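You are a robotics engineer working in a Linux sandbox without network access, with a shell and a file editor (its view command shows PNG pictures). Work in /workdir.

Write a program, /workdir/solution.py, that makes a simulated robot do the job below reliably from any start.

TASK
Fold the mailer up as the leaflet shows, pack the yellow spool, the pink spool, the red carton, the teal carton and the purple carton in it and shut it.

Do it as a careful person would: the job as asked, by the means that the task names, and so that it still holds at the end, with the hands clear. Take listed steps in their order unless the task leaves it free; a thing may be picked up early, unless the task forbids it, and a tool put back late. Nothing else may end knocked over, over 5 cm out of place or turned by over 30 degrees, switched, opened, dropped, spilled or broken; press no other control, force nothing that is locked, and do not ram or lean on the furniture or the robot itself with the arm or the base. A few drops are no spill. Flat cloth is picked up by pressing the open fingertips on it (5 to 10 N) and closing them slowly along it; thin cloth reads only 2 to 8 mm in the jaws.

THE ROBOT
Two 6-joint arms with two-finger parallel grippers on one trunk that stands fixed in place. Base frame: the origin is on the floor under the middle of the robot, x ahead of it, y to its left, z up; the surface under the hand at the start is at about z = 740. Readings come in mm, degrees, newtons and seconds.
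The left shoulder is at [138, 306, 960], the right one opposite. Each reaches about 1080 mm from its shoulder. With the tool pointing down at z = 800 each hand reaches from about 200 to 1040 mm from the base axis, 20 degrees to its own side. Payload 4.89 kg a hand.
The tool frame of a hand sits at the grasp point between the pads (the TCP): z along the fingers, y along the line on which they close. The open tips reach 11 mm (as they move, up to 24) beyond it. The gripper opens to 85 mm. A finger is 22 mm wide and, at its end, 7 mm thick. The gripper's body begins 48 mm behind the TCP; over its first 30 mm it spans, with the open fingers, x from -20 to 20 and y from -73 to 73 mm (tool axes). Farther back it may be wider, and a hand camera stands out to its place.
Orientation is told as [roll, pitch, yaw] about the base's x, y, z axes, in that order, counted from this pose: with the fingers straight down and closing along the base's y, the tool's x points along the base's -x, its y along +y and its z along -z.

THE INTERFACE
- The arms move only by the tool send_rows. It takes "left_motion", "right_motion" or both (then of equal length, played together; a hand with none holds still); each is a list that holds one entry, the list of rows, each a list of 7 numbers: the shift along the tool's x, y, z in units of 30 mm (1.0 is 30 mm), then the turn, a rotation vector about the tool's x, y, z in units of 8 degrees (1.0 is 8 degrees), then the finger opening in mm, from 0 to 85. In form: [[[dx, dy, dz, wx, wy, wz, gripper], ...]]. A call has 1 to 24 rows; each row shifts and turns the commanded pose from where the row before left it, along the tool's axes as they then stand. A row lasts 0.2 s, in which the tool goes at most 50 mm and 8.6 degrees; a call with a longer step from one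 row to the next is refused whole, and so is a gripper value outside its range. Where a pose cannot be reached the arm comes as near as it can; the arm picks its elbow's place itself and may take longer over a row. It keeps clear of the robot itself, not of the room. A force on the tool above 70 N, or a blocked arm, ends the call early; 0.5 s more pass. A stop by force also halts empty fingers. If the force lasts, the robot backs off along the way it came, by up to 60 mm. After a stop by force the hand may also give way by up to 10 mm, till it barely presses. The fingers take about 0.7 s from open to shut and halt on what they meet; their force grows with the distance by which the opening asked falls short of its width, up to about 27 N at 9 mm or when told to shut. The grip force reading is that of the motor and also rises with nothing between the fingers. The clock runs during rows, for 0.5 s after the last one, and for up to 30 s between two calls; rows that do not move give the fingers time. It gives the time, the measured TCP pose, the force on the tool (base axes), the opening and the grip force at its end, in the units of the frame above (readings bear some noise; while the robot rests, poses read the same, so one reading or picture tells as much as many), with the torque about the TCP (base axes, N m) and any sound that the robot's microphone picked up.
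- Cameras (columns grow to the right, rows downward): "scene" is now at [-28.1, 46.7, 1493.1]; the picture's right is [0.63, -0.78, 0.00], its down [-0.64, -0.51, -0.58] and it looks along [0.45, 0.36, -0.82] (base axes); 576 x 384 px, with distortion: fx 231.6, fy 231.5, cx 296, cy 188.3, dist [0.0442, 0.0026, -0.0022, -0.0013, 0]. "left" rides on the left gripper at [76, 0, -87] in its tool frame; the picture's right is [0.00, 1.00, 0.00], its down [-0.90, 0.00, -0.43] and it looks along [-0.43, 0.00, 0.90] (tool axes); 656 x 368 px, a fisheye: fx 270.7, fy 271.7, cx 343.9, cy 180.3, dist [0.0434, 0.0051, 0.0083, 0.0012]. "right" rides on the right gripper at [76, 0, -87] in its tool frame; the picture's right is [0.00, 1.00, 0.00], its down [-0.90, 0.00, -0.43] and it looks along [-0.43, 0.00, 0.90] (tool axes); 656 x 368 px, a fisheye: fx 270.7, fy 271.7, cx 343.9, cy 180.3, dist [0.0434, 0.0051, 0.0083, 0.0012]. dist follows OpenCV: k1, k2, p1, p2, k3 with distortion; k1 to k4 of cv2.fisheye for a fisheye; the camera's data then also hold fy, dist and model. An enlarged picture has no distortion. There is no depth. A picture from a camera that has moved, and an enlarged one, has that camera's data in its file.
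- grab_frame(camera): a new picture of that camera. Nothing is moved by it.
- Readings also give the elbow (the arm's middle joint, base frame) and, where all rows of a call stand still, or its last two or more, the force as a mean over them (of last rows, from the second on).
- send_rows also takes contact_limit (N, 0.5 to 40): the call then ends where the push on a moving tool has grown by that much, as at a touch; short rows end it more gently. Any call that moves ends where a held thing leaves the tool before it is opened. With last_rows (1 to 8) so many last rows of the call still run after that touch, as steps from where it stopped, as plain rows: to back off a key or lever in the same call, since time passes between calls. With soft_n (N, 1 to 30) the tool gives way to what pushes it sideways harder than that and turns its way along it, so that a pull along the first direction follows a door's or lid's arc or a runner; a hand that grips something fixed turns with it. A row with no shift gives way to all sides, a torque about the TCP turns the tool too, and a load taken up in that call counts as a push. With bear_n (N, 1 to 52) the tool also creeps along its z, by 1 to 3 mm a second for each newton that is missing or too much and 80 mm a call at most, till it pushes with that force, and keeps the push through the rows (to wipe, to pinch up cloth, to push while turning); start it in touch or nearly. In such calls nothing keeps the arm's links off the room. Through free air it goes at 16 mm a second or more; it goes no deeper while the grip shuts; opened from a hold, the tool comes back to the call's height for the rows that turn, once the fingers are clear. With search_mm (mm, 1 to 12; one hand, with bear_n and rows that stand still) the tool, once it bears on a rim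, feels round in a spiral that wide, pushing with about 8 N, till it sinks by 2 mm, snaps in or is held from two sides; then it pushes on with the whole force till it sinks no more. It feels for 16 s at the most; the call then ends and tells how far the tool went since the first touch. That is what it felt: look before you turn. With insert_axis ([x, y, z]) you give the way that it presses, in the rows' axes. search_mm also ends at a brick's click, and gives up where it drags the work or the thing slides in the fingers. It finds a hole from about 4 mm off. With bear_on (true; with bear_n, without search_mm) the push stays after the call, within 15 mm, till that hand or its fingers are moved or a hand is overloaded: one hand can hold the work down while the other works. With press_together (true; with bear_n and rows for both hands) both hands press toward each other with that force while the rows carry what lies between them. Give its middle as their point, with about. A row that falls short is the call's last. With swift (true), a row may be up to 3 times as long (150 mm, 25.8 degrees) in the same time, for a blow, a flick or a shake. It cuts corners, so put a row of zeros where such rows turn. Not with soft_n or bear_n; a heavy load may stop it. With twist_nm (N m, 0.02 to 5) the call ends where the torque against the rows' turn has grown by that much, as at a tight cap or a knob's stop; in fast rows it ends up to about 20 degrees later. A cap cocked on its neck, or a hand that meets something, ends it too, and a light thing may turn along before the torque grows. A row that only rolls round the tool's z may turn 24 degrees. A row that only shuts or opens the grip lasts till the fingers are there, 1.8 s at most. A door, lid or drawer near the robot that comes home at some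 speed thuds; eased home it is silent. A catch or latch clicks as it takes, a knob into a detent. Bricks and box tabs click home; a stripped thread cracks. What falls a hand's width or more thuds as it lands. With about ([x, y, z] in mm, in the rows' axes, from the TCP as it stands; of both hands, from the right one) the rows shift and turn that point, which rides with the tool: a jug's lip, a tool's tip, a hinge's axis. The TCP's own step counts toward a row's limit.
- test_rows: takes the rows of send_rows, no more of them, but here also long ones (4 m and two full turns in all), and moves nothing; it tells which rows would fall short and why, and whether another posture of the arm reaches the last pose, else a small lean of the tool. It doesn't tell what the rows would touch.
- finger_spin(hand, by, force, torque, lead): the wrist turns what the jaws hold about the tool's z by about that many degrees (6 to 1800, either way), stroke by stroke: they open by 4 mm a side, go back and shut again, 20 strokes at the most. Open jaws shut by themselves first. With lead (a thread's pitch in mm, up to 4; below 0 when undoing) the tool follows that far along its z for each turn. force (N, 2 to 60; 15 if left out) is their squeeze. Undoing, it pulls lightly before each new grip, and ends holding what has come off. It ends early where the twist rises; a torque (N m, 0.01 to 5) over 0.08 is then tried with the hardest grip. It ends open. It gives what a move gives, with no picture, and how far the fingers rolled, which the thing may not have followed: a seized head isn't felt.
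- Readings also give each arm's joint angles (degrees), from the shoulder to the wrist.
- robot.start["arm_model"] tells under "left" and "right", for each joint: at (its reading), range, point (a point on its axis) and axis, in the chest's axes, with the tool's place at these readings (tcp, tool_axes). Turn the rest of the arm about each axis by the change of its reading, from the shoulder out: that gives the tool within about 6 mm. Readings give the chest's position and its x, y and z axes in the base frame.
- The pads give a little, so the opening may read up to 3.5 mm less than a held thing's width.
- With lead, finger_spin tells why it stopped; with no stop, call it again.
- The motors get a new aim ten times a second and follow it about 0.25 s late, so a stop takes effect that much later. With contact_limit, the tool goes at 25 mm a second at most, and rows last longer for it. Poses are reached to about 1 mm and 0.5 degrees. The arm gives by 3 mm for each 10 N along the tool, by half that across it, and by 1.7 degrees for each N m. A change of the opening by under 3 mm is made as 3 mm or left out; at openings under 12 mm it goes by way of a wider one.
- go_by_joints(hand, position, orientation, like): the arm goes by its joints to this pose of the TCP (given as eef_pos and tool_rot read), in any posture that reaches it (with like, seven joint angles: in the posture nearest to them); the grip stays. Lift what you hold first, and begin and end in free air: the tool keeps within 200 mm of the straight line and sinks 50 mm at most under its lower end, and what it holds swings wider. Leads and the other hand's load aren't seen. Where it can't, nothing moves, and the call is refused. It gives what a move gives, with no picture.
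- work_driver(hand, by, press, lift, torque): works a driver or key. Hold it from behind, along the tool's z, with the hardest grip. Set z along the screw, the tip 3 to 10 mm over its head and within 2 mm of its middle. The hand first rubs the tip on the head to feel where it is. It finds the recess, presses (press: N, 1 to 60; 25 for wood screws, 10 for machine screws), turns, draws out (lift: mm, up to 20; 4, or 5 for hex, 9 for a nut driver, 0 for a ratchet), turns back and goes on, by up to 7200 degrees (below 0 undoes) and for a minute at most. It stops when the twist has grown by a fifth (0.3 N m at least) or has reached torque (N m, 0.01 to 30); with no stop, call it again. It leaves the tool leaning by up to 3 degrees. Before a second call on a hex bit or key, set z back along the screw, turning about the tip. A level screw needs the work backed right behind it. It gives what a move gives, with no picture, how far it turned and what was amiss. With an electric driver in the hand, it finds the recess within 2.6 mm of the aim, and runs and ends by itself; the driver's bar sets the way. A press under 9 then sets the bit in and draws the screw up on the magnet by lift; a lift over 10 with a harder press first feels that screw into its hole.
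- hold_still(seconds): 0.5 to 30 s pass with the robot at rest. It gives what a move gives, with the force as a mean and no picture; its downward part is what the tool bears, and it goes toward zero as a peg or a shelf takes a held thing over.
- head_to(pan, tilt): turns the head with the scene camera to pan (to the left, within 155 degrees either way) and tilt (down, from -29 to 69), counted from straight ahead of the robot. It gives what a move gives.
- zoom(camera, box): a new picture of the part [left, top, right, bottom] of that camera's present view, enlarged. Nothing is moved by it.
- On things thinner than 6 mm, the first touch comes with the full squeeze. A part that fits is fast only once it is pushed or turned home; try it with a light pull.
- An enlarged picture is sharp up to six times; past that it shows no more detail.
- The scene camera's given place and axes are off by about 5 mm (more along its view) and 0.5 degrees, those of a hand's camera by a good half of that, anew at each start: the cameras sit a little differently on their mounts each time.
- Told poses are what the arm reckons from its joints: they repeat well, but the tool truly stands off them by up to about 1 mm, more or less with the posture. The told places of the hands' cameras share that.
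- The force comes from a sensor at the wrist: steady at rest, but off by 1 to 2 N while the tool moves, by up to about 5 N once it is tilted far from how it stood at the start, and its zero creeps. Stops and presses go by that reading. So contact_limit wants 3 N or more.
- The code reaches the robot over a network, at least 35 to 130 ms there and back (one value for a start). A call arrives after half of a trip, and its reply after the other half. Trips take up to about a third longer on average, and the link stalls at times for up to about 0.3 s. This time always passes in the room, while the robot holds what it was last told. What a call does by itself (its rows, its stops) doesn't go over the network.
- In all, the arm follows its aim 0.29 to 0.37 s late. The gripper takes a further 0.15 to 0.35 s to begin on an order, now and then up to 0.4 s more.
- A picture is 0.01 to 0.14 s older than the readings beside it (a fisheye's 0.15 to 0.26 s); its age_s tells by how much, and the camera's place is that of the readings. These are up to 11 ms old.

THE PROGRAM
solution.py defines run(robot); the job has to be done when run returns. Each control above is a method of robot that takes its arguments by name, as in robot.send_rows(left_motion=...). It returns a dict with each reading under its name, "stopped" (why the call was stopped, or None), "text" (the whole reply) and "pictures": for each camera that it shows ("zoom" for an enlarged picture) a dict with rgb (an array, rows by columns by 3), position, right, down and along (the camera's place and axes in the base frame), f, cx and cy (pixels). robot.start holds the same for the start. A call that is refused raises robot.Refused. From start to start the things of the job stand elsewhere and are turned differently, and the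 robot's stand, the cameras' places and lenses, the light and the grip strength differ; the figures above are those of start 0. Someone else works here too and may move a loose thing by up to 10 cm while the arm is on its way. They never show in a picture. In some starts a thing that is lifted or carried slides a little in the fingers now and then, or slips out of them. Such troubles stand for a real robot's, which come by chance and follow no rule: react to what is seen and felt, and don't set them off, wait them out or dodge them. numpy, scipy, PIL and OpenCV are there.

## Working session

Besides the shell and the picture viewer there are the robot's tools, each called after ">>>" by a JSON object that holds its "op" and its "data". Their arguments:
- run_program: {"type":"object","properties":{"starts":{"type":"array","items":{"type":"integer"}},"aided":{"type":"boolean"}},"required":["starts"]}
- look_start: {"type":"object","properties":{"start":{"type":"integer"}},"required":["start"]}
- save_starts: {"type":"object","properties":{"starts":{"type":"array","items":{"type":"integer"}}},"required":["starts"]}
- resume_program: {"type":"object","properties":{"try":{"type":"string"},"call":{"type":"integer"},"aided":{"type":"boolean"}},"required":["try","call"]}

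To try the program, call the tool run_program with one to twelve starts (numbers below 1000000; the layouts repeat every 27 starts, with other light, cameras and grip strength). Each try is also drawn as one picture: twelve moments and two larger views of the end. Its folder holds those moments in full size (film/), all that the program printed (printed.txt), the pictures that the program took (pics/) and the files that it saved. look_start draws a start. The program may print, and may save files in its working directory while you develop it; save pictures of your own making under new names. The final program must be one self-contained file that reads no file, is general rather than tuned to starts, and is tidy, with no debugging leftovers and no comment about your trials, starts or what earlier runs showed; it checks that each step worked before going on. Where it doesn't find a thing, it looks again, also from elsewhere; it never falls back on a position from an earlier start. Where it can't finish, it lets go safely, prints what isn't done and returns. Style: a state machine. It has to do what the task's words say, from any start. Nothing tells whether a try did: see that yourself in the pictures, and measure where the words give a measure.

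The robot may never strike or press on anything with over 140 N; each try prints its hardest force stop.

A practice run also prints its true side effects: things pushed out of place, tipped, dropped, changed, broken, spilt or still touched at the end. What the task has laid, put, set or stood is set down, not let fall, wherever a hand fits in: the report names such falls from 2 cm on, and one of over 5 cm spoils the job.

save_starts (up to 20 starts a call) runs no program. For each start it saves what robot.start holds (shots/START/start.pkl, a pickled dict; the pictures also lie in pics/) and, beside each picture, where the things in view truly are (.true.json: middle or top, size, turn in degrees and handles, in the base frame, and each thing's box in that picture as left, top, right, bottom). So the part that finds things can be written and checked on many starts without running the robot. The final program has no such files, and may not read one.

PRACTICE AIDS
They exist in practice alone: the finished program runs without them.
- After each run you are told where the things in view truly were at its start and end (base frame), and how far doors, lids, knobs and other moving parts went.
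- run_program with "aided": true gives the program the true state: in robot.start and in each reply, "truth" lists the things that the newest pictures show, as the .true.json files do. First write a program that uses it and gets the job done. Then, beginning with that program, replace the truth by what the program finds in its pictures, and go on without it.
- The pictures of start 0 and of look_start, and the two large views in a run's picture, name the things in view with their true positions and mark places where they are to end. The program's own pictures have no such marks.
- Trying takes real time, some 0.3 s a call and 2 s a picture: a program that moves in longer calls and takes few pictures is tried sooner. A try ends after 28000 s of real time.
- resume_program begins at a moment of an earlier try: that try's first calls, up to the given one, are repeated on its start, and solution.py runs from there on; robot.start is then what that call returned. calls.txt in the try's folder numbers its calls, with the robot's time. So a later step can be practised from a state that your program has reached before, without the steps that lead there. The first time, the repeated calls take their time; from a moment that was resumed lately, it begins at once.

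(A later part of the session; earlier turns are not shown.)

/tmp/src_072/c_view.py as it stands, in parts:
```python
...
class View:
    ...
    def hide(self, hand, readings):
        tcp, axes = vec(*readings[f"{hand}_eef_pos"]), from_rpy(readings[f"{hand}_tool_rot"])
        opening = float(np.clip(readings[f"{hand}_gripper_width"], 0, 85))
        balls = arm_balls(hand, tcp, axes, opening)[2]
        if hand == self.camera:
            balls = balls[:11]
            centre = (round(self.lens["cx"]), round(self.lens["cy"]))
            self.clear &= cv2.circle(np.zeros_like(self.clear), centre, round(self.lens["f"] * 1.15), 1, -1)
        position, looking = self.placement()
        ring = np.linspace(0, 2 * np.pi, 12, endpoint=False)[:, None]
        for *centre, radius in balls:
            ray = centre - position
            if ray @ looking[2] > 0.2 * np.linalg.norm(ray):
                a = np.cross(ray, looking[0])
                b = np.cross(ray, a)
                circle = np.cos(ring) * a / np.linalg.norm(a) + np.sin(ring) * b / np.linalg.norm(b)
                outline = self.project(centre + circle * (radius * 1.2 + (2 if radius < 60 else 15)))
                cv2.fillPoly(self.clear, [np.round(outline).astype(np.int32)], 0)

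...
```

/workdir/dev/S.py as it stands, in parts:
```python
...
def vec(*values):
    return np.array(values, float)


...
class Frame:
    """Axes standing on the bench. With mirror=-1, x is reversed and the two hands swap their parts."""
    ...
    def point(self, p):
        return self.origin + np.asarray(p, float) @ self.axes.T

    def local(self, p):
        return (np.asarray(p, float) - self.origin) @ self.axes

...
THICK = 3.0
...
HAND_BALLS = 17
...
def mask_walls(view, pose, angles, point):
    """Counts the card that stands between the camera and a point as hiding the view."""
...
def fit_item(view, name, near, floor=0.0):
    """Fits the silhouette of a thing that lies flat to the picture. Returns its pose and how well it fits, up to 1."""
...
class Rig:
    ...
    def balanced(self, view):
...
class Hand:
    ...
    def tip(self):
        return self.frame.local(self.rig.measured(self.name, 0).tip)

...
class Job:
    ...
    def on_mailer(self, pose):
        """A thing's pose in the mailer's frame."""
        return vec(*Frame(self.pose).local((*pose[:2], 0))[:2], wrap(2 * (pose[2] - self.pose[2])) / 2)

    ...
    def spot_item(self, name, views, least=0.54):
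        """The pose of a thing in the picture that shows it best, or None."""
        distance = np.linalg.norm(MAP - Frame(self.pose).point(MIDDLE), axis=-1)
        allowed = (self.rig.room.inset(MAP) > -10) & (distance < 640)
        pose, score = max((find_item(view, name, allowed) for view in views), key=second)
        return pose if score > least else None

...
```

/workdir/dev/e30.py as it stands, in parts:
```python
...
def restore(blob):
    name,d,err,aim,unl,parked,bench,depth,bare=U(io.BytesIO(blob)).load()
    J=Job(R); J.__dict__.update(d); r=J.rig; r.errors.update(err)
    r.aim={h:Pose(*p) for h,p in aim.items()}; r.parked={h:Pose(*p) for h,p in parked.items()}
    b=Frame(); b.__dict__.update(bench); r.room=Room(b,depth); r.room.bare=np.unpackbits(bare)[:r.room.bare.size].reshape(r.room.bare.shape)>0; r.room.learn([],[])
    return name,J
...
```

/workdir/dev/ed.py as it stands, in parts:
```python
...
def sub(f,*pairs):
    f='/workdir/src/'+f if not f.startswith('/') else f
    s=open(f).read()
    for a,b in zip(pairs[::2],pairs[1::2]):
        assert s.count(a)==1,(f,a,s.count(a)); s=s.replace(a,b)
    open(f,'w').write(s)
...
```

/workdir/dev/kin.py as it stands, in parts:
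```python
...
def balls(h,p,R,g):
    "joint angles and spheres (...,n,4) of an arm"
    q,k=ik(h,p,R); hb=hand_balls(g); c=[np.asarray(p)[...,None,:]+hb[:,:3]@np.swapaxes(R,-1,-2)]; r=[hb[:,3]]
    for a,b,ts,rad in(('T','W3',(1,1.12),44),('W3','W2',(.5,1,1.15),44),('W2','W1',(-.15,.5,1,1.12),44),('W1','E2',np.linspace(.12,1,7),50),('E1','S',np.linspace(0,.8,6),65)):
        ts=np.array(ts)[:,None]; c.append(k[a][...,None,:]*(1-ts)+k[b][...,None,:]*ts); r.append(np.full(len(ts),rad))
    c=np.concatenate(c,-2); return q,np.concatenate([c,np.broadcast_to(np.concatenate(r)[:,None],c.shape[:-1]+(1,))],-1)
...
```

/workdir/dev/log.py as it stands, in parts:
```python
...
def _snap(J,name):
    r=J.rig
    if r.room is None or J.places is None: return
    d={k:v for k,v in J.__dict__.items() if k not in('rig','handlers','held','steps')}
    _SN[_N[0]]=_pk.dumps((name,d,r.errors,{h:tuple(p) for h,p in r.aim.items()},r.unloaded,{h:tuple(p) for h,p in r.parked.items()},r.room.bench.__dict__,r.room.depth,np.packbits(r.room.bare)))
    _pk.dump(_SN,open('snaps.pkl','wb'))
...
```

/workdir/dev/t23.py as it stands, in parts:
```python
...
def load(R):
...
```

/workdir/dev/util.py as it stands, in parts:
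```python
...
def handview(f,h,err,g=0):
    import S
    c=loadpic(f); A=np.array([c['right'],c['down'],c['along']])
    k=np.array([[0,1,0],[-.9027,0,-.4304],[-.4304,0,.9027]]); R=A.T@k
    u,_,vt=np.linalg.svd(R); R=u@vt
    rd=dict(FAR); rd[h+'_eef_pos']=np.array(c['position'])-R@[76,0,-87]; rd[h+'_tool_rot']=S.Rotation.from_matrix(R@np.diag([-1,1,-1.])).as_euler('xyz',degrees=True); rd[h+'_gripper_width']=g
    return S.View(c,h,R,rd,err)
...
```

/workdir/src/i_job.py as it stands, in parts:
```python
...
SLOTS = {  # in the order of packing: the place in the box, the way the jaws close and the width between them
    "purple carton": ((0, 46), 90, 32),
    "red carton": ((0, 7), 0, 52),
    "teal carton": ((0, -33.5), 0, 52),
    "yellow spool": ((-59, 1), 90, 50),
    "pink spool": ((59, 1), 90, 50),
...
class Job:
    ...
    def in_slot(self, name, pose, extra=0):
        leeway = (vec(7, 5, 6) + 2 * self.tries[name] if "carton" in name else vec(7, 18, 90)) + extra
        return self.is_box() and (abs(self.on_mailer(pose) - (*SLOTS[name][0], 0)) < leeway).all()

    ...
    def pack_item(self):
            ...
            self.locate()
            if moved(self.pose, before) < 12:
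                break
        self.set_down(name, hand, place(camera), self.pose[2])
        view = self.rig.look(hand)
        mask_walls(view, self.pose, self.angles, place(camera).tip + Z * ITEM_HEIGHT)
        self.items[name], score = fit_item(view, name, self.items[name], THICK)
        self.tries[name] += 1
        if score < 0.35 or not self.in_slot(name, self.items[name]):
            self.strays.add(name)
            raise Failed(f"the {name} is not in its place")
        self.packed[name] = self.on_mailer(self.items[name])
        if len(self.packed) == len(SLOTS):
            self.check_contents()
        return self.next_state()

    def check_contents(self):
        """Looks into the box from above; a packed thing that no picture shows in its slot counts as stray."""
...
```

View /tmp/m.png

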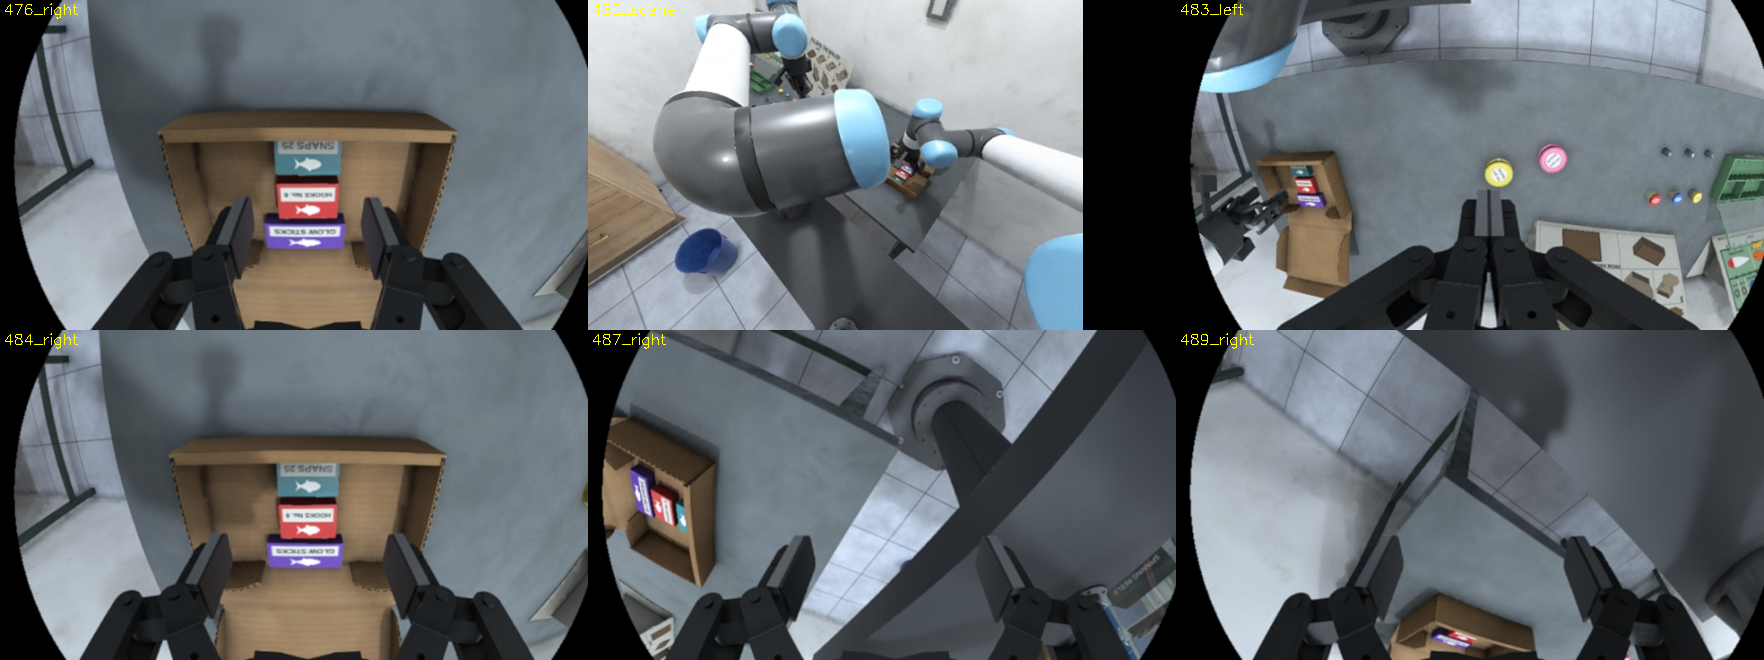

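```bash
cd /workdir/dev && cat > p1.py <<'E'
from ed import *
sub('c_view.py',
'''            balls = balls[:11]
''','''            balls = np.r_[balls[:11], balls[HAND_BALLS:]]
''')
sub('i_job.py',
'''        if score < 0.35 or not self.in_slot(name, self.items[name]):
''','''        if not self.in_slot(name, self.items[name]):
''',
'''        if len(self.packed) == len(SLOTS):
            self.check_contents()
''','''        if score < 0.35 or len(self.packed) == len(SLOTS):
            self.check_contents()
''')
sub('/workdir/dev/log.py',"if k not in('rig','handlers','held','steps')}","if k not in('rig','handlers','held','steps','missed')}")
E
python3 p1.py && ./cat && cat ../runs/077_start5994/pics/483_left.json | head -c 900; cat util.py | head -40
```

```text
{"position": [243.0, 581.3, 1151.4], "right": [-0.0032, 1.0, -0.0049], "down": [0.9024, 0.005, 0.4308], "along": [0.4309, -0.003, -0.9024], "f": 270.7, "cx": 343.9, "cy": 180.3, "fy": 271.7, "dist": [0.0434, 0.0051, 0.0083, 0.0012], "model": "fisheye", "age_s": 0.184}import json,pickle,numpy as np,cv2
def loadpic(f):
    c=json.load(open(f[:-4]+'.json')); c['rgb']=cv2.imread(f)[:,:,::-1].copy(); return c
FAR={f'{h}_{k}':v for h,s in(('left',1),('right',-1)) for k,v in(('eef_pos',[0,s*1000,900]),('tool_rot',[0,0,0]),('gripper_width',0))}
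def handview(f,h,err,g=0):
    import S
    c=loadpic(f); A=np.array([c['right'],c['down'],c['along']])
    k=np.array([[0,1,0],[-.9027,0,-.4304],[-.4304,0,.9027]]); R=A.T@k
    u,_,vt=np.linalg.svd(R); R=u@vt
    rd=dict(FAR); rd[h+'_eef_pos']=np.array(c['position'])-R@[76,0,-87]; rd[h+'_tool_rot']=S.Rotation.from_matrix(R@np.diag([-1,1,-1.])).as_euler('xyz',degrees=True); rd[h+'_gripper_width']=g
    return S.View(c,h,R,rd,err)
def startviews(k):
    import S
    s=pickle.load(open(f'/workdir/shots/{k}/start.pkl','rb')); err={c:np.zeros(6) for c in('scene','left','right')}
    sc=s['pictures']['scene']; out={'scene':S.View(sc,'scene',np.array([sc[a] for a in('right','down','along')]).T,s,err)}
    for h in S.HANDS: out[h]=S.View(s['pictures'][h],h,S.from_rpy(s[h+'_tool_rot']),s,err)
    return out,s
def survey(k):
    import S,os
    from lay import layout
    f=f'/workdir/dev/cache/{k}.pkl'
    if os.path.exists(f): return pickle.load(open(f,'rb'))
    vs,s=startviews(k); v=vs['scene']; T=layout(k); m=T['mailer']; p=S.vec(*m['centre'][:2],m['yaw'])
    v.balance(S.MAP); p0=S.search_mailer(v,{},(600,0),range(-180,180,5))[0]; v.errors['scene'][:3]=v.mount.T@[*(p-p0)[:2],0]
    for w in vs.values(): w.balance(S.Frame(p).point(S.grid(range(-260,260,10),range(-170,330,10))))
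    room=S.Room(*S.find_bench(v,p)); items={n:S.vec(*T[n]['centre'][:2],T[n]['yaw']) for n in S.ITEMS}
    room.learn(list(vs.values()),S.outlines(p,{})+[S.footprint(*i) for i in items.items()])
    room.learn([],[S.vec(*q[:2],0)+np.array([S.heading(a)*130 for a in range(0,360,20)]) for q in items.values() if q[0]<600])
    os.makedirs('/workdir/dev/cache',exist_ok=True); pickle.dump((room,p,items),open(f,'wb')); return room,p,items
```

```bash
cd /workdir/dev && cat > e32.py <<'E'
from e30 import *
from util import *
import subprocess,re
# own-arm mask on the picture with the blue cap
sn=pickle.load(open('/workdir/runs/077_start5994/snaps.pkl','rb')); _,J=restore(sn[435])
v=J.rig.balanced(handview('/workdir/runs/077_start5994/pics/483_left.png','left',J.rig.errors))
im=v.rgb.copy(); im[v.clear==0]=im[v.clear==0]*.5+(127,0,0); cv2.imwrite('/tmp/m1.png',im[:,:,::-1])
print('spot',J.spot_item('teal carton',[v],0.3))
# the teal check with and without the wall mask
for d in sorted(glob.glob('/workdir/runs/07[27]_start*')):
    L=open(d+'/log.txt').read().split('\n'); run,st=re.findall(r'(\d+)_start(\d+)',d)[0]
    i=[i for i,l in enumerate(L) if 'fit teal' in l and 'set_down' in L[i-1]][-1]; call=int(L[i-1].split()[0]); h=L[i].split()[3]
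    sn=pickle.load(open(d+'/snaps.pkl','rb')); _,J=restore(sn[min(k for k in sn if k>call)])
    f=subprocess.check_output(['./pic',run,st,str(call)]).decode().strip(); o=[]
    for m in(0,1):
        v=J.rig.balanced(handview(f,h,J.rig.errors,59)); near=vec(*Frame(J.pose).point((0,-33.5,0))[:2],0)
        if m: mask_walls(v,J.pose,J.angles,vec(*near[:2],760))
        p,s=fit_item(v,'teal carton',near,THICK); o.append(f'{J.on_mailer(p)} {s:.2f}')
    print(run,st,*o,sep='   ')
E
python3 e32.py
```

```text
spot None
072   1013   [  1. -34.  -4.] 0.60   [  1. -35.  -4.] 0.62
072   1200   [ -0. -34.  -1.] 0.58   [ -0. -36.  -1.] 0.60
072   1501   [  0. -34.  -0.] 0.57   [  1. -35.  -0.] 0.59
072   1777   [  1. -35.   1.] 0.59   [  2. -36.   1.] 0.61
072   2024   [  1. -33.  -3.] 0.55   [  0. -34.  -3.] 0.57
072   2345   [  1. -34.  -0.] 0.33   [  0. -35.  -0.] 0.34
072   2718   [ -0. -33.   0.] 0.61   [ -0. -34.  -4.] 0.62
072   3141   [  0. -34.   2.] 0.44   [  0. -36.   2.] 0.47
072   3500   [  0. -34.   0.] 0.59   [  0. -34.   0.] 0.60
072   4096   [  1. -35.   1.] 0.63   [  1. -36.   1.] 0.66
072   4711   [ -1. -34.  -0.] 0.63   [ -1. -35.  -0.] 0.65
072   509   [ -0. -34.   0.] 0.39   [ -0. -34.   0.] 0.39
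077   5000   [ -1. -31.   1.] 0.69   [ -1. -32.   1.] 0.69
077   5018   [  0. -35.  -0.] 0.27   [  0. -36.  -0.] 0.28
077   5032   [ -1. -36.  -3.] 0.43   [ -1. -39.  -3.] 0.50
077   5036   [  1. -36.   1.] 0.31   [  1. -39.   1.] 0.37
077   5994   [ -1. -37.   1.] 0.20   [ -1. -41.   1.] 0.33
077   5995   [ -1. -35.   2.] 0.45   [ -1. -36.   2.] 0.47
077   5997   [  0. -34.  -1.] 0.57   [ -0. -36.  -1.] 0.60
077   5998   [ -2. -35.  -1.] 0.48   [ -1. -37.   3.] 0.50
077   6001   [ -0. -33.  -2.] 0.70   [ -0. -33.  -2.] 0.71
077   6003   [ -0. -33.  -1.] 0.42   [ -0. -33.  -1.] 0.43
077   6006   [  1. -33.   3.] 0.61   [  1. -34.   3.] 0.62
077   6007   [ -0. -33.   0.] 0.56   [  0. -34.   0.] 0.58[ WARN:0@0.502] global loadsave.cpp:1063 imwrite_ Unsupported depth image for selected encoder is fallbacked to CV_8U.
```

View /tmp/m1.png

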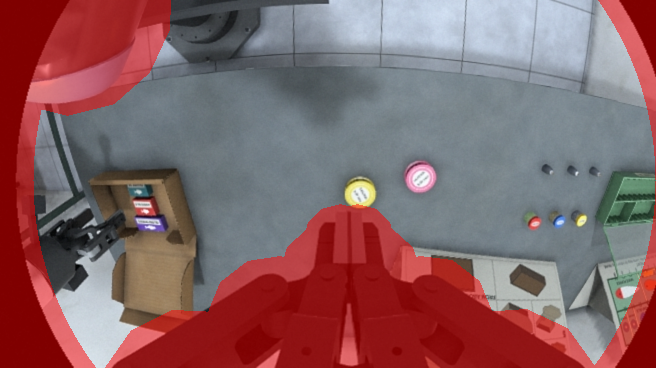

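```bash
cd /workdir/dev && cat > e33.py <<'E'
from e30 import *
import re
np.set_printoptions(precision=1)
for d in sorted(glob.glob('/workdir/runs/07[27]_start*')):
    L=open(d+'/log.txt').read().split('\n'); o=[]
    for n in('purple','red','teal'):
        i=[i for i,l in enumerate(L) if f'fit {n}' in l and 'set_down' in L[i-1]][-1]
        pose=np.array(re.search(r'\[(.*?)\]',[l for l in L[:i] if '@ locate' in l][-1])[1].split(),float)
        p=np.array(re.search(r'\[(.*?)\]',L[i])[1].split(),float); tip=np.array(re.search(r'\[(.*?)\]',L[i-2])[1].split(),float)
        o.append(f"{n} {L[i].split()[3][0]} tip {tip[1]:5.1f} fit {Frame(pose).local((*p[:2],0))[1]:5.1f} d {Frame(pose).local((*p[:2],0))[1]-tip[1]:4.1f} {float(L[i].split()[-1]):.2f}")
    print(d[-13:],*o,sep=' | ')
E
python3 e33.py
```

```text
072_start1013 | purple r tip  46.7 fit  46.6 d -0.1 0.81 | red r tip   7.6 fit   7.0 d -0.6 0.85 | teal l tip -33.7 fit -33.7 d  0.0 0.60
072_start1200 | purple l tip  45.9 fit  45.6 d -0.3 0.77 | red l tip   6.9 fit   5.6 d -1.3 0.87 | teal l tip -35.1 fit -34.8 d  0.3 0.58
072_start1501 | purple r tip  46.6 fit  45.1 d -1.5 0.79 | red r tip   6.4 fit   5.8 d -0.6 0.86 | teal r tip -34.3 fit -34.8 d -0.5 0.57
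072_start1777 | purple l tip  46.0 fit  44.2 d -1.8 0.79 | red l tip   5.5 fit   4.0 d -1.5 0.84 | teal l tip -36.0 fit -34.6 d  1.4 0.59
072_start2024 | purple r tip  47.3 fit  48.8 d  1.5 0.78 | red l tip   7.5 fit   6.5 d -1.0 0.87 | teal r tip -33.7 fit -33.6 d  0.1 0.53
072_start2345 | purple r tip  45.7 fit  45.2 d -0.5 0.80 | red r tip   6.5 fit   5.6 d -0.9 0.85 | teal r tip -34.9 fit -34.2 d  0.7 0.33
072_start2718 | purple r tip  46.7 fit  47.9 d  1.2 0.78 | red r tip   7.9 fit   6.0 d -1.9 0.84 | teal r tip -33.0 fit -33.5 d -0.5 0.61
072_start3141 | purple r tip  47.5 fit  47.8 d  0.3 0.78 | red r tip   6.2 fit   5.0 d -1.2 0.85 | teal r tip -35.7 fit -34.5 d  1.2 0.45
072_start3500 | purple r tip  46.1 fit  46.3 d  0.2 0.78 | red r tip   7.4 fit   5.8 d -1.6 0.85 | teal r tip -34.5 fit -33.7 d  0.8 0.60
072_start4096 | purple l tip  45.7 fit  46.0 d  0.3 0.71 | red r tip   5.8 fit   6.0 d  0.2 0.84 | teal l tip -35.3 fit -34.5 d  0.8 0.63
072_start4711 | purple r tip  45.5 fit  47.6 d  2.1 0.80 | red l tip   7.1 fit   6.3 d -0.8 0.88 | teal r tip -33.9 fit -34.5 d -0.6 0.63
/072_start509 | purple r tip  45.4 fit  48.0 d  2.6 0.80 | red r tip   6.8 fit   7.6 d  0.8 0.86 | teal r tip -34.1 fit -33.5 d  0.6 0.39
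077_start5000 | purple l tip  47.3 fit  47.0 d -0.3 0.79 | red l tip   8.0 fit   8.0 d  0.0 0.83 | teal r tip -33.3 fit -32.5 d  0.8 0.69
077_start5018 | purple r tip  46.3 fit  44.5 d -1.8 0.79 | red r tip   6.0 fit   6.3 d  0.3 0.86 | teal r tip -35.7 fit -36.3 d -0.6 0.28
077_start5032 | purple r tip  45.8 fit  43.7 d -2.1 0.78 | red r tip   4.7 fit   3.4 d -1.3 0.86 | teal r tip -37.4 fit -38.3 d -0.9 0.50
077_start5036 | purple r tip  45.2 fit  42.1 d -3.1 0.77 | red r tip   2.2 fit   1.1 d -1.1 0.84 | teal l tip -37.6 fit -38.5 d -0.9 0.38
077_start5994 | purple l tip  45.4 fit  44.0 d -1.4 0.79 | red l tip   6.1 fit   3.9 d -2.2 0.84 | teal r tip -37.5 fit -41.5 d -4.0 0.32
077_start5995 | purple r tip  45.9 fit  43.8 d -2.1 0.79 | red r tip   3.9 fit   5.5 d  1.6 0.84 | teal r tip -34.7 fit -35.9 d -1.2 0.44
077_start5997 | purple r tip  46.0 fit  46.9 d  0.9 0.79 | red r tip   7.0 fit   3.9 d -3.1 0.86 | teal r tip -36.4 fit -35.2 d  1.2 0.61
077_start5998 | purple r tip  46.2 fit  43.2 d -3.0 0.80 | red r tip   4.5 fit   4.1 d -0.4 0.84 | teal r tip -35.7 fit -36.8 d -1.1 0.51
077_start6001 | purple r tip  45.6 fit  46.8 d  1.2 0.77 | red r tip   6.5 fit   6.2 d -0.3 0.85 | teal r tip -34.8 fit -34.3 d  0.5 0.71
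077_start6003 | purple r tip  47.0 fit  45.9 d -1.1 0.80 | red r tip   6.3 fit   5.8 d -0.5 0.85 | teal r tip -34.2 fit -33.5 d  0.7 0.42
077_start6006 | purple l tip  45.5 fit  45.5 d  0.0 0.79 | red r tip   7.7 fit   7.0 d -0.7 0.85 | teal l tip -33.5 fit -34.1 d -0.6 0.66
077_start6007 | purple r tip  45.5 fit  45.5 d  0.0 0.78 | red l tip   6.3 fit   4.5 d -1.8 0.86 | teal r tip -35.6 fit -35.0 d  0.6 0.59
```

```bash
cd /workdir && sed -n '/## fold_front/,/## crease_wing/p' runs/077_start5994/log.txt | cut -c1-150 | head -64; for f in runs/077_start*/log.txt; do grep "roll_front" $f | tail -1 | cut -c1-90; done
```

```text
## fold_front call 222 t 382.4 cpu 77
  223 389.0 approach:1649 l[ 9.9 19.8 79.4] F[0.8 0.2 1.3] w0.0 r[  25.1 -185.8   80.5] F[-0.1 -0.5 -0.4] w0.0 |  
  224 389.9 approach:1649 l[ 9.9 19.9 79.4] F[0.8 0.1 1.3] w0.0 r[  25.  -185.8   80.4] F[-0.3 -0.5 -0.2] w0.0 |  
  @ locate [488.1 170.1 -88.6] err None tilt None share 0.93 | 
  228 391.5 hold:1256 l[10.1 20.4 12.2] F[ 0.1  0.5 -0.1] w0.0 |  
  229 394.2 hold:1257 l[10.1 20.1  7.1] F[-4.1 -0.4 30.5] w0.0 |  
  @ locate [488.1 170.2 -88.6] err None tilt None share 0.88 | 
  233 397.6 lift_edge:1276 r[  24.5 -182.9    0.1] F[ 1.9 -1.   4.9] w0.0 |  
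  234 399.5 lift_edge:1280 r[  24.5 -176.2    0.2] F[ 1.  -5.5  6.2] w0.0 |  
  235 400.8 lift_edge:1280 r[  24.5 -175.5    0. ] F[ 1.  -9.8  6.8] w0.0 |  
  236 401.9 lift_edge:1280 r[  24.5 -175.3    0. ] F[  1.1 -11.    7.3] w0.0 |  
  237 403.0 lift_edge:1280 r[  24.5 -175.1    0.2] F[  1.1 -13.8   8. ] w0.0 |  
  238 405.9 lift_edge:1286 r[  25.  -157.5   33.8] F[  2.9 -16.6  10.9] w0.0 |  
  239 407.4 lift_edge:1288 r[  25.  -152.6   37.5] F[  4.1 -16.   14.3] w0.0 |  
  240 408.3 lift_edge:1289 r[  25.1 -161.1   32.4] F[ 0.6 -4.   1.3] w0.0 |  
  241 410.2 roll_front:1348 r[  24.4 -186.1    1. ] F[ 0.8 -0.   0.2] w0.0 |  
  242 414.5 roll_front:1349 r[ 25.  -58.1  77.7] F[ 0.9 -0.7 -0.3] w0.0 |  
  243 417.0 roll_front:1352 r[ 24.8 -41.   50.6] F[1.2 0.3 0. ] w0.0 |  
!! FAILED fold_front the inner wall is not under the finger
  244 419.9 let_go:1633 l[11.4 18.1 89. ] F[0.  0.1 0.1] w0.0 |  
  245 422.4 let_go:1633 r[ 24.8 -40.3 100. ] F[ 1.3 -0.5 -0.2] w0.0 |  
## arrange call 245 t 422.4 cpu 78
  @ locate [488.5 169.4 -88.7] err None tilt None share 0.94 | 
## fold_front call 248 t 422.4 cpu 79
  249 426.1 approach:1649 l[10.5 15.8 68.2] F[0.2 0.4 0.1] w0.0 r[  25.2 -185.9   79.7] F[0.7 0.1 0.4] w0.0 |  
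  @ locate [488.8 169.3 -88.6] err None tilt None share 0.95 | 
  253 427.9 hold:1256 l[10.4 19.6 13.3] F[ 0.2 -0.1 -0.1] w0.0 |  
  254 430.6 hold:1257 l[10.2 19.5  7.1] F[-1.9  1.2 27.5] w0.0 |  
  @ locate [488.6 169.4 -88.6] err None tilt None share 0.89 | 
  258 434.1 lift_edge:1276 r[  25.1 -182.7    0.1] F[ 0.4 -0.3  3.8] w0.0 |  
  259 435.8 lift_edge:1280 r[  25.2 -180.4    0.2] F[ -0.8 -15.7   6.4] w0.0 |  
  260 438.7 lift_edge:1286 r[  25.2 -157.    34.2] F[-0.7 -5.7  1.1] w0.0 |  
  261 440.2 lift_edge:1288 r[  24.9 -150.8   37.7] F[ 1.3 -5.5  1.9] w0.0 |  
  262 441.1 lift_edge:1289 r[  25.7 -161.5   37.1] F[ 0.3 -1.2 -0.8] w0.0 |  
  263 443.0 roll_front:1348 r[  25.4 -185.7    0.7] F[-0.2  0.4 -0.1] w0.0 |  
  264 447.3 roll_front:1349 r[ 25.  -57.8  78.9] F[ 0.4 -1.9  2. ] w0.0 |  
  265 449.8 roll_front:1352 r[ 25.  -40.4  52.6] F[ 1.  -2.4  7.5] w0.0 |  
  266 453.1 pinch_front:1379 l[-60.4 -61.4  75.6] F[-0.9 -0.7 -1.6] w40.0 |  
  267 455.2 pinch_front:1381 l[-60.2 -60.4  44.3] F[-0.3 -1.   4. ] w40.4 |  
  268 457.6 pinch_front:1382 l[-60.5 -58.9  27.1] F[-0.  -1.  20.3] w29.2 |  
  269 458.6 pinch_front:1383 r[ 25.1 -66.   69.5] F[ 0.4 -0.3 -0.5] w0.0 |  
  270 460.5 pinch_front:1384 l[-60.2 -66.3  12.6] F[-0.7  0.5  1.3] w16.0 |  
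  271 462.2 pinch_front:1385 l[-60.4 -68.4  11.6] F[-0.3 -1.9  0.7] w9.2 |  
  272 463.1 press_tabs:1399 r[ 25.  -68.   58.8] F[ 0.9 -0.5 -0.7] w0.0 |  
  273 465.1 press_tabs:1401 l[-60.4 -68.3  11.3] F[-0.2 -1.7  4.5] w9.2 r[ 24.7 -67.4  56.3] F[0.  0.1 9.4] w0.0 |  
  274 466.6 press_tabs:1401 l[-60.4 -68.3  11.3] F[-0.5 -1.2  4. ] w9.2 r[ 24.7 -67.3  56.1] F[ 1.  -1.1 16.2] w0.0 |  
  275 468.1 press_tabs:1401 l[-60.5 -68.3  11.2] F[-0.6 -1.1  3.5] w9.2 r[ 24.6 -67.1  56. ] F[ 4.2 -1.5 22.8] w0.0 |  
  276 469.6 press_tabs:1401 l[-60.5 -68.2  11.1] F[-0.8 -0.5  3. ] w9.2 r[ 24.6 -67.   55.8] F[ 5.2 -2.6 29.4] w0.0 |  
  277 471.1 press_tabs:1401 l[-60.6 -68.3  11. ] F[-1.2 -0.1  1.7] w9.2 r[ 24.5 -66.5  55.2] F[ 5.9 -3.5 35.3] w0.0 |  
  278 472.6 press_tabs:1401 l[-60.6 -68.4  10.2] F[-1.6  1.5 -0.8] w9.2 r[ 24.8 -66.   54.5] F[ 7.2 -4.7 41.2] w0.0 |  
  279 474.1 press_tabs:1401 l[-60.6 -68.4   9.7] F[-1.8  2.  -1.5] w9.2 r[ 24.8 -65.8  54. ] F[ 5.9 -4.2 45.9] w0.0 |  
  280 476.0 press_tabs:1404 l[-60.3 -69.1   9.6] F[-1.  -0.9 -1.5] w13.7 |  heard: click, click click, click
  281 478.1 press_tabs:1409 l[-60.4 -69.2   9.5] F[-1.1 -0.8 -1.6] w40.4 |  
  282 480.2 rise:1224 l[-60.6 -68.5  90.3] F[-1.3 -1.2 -1.5] w40.4 |  
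  283 481.4 rise:1224 r[ 24.7 -65.4  79.2] F[ 0.1 -0.7 -1.3] w0.0 |  
  @ locate [487.6 168.8 -88.4] err None tilt None share 0.83 | 
## crease_wing call 286 t 481.4 cpu 81
  233 426.7 roll_front:1352 r[ 25.4 -39.2  52.7] F[0.7 1.2 7.3] w0.0 |  
  286 482.4 roll_front:1352 r[ 24.3 -38.7  52.5] F[0.8 1.4 6.3] w0.0 |  
  237 386.3 roll_front:1352 r[ 24.7 -39.2  52.4] F[-1.3 -0.   6.5] w0.0 |  
  184 332.2 roll_front:1352 l[-24.8 -39.3  52.2] F[-0.9  1.5  6.6] w0.0 |  
  265 449.8 roll_front:1352 r[ 25.  -40.4  52.6] F[ 1.  -2.4  7.5] w0.0 |  
  226 384.5 roll_front:1352 l[-24.  -38.8  52.7] F[0.6 2.2 6.8] w0.0 |  
  220 382.3 roll_front:1352 r[ 24.5 -39.7  52. ] F[-0.6 -1.9  6.8] w0.0 |  
  236 424.1 roll_front:1352 l[-24.5 -39.3  52.5] F[ 0.4 -0.   7.6] w0.0 |  
  180 302.0 roll_front:1352 l[-23.9 -39.8  52.4] F[-0.1 -2.1  5.6] w0.0 |  
  196 371.9 roll_front:1352 l[-23.9 -40.8  52.6] F[-0.2  0.2  5.8] w0.0 |  
  234 421.6 roll_front:1352 r[ 24.4 -38.7  52.7] F[-1.5 -0.   7. ] w0.0 |  
  218 377.4 roll_front:1352 r[ 25.  -39.1  52.2] F[-1.4  0.3  4.2] w0.0 |  
```

```bash
cd /workdir && grep -n "offsets" src/*.py && wc -l src/*.py && cat dev/build
```

```text
src/d_fit.py:41:        offsets = np.arange(-2 * reach - 5, 2 * reach + 6) * step
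src/d_fit.py:42:        line = pixels[:, None] + normal[:, None] * offsets[..., None]
src/i_job.py:714:            offsets = [at[1] - SLOTS[other][0][1] for other, at in self.packed.items() if "carton" in other]
src/i_job.py:715:            y += np.clip(min(offsets, default=0), -4, 0)
   183 src/a_base.py
    80 src/b_arm.py
    91 src/c_view.py
   123 src/d_fit.py
   257 src/e_find.py
   191 src/f_plan.py
   299 src/g_rig.py
   263 src/h_fold.py
   773 src/i_job.py
  2260 total
#!/bin/bash
# build [files...]: solution.py = sources (+ dev files)
cd /workdir; dev/cat; cat dev/S.py "$@" > solution.py; python3 -m py_compile solution.py; python3 -m pyflakes dev/S.py 2>/dev/null; wc -l solution.py; date +%T
```

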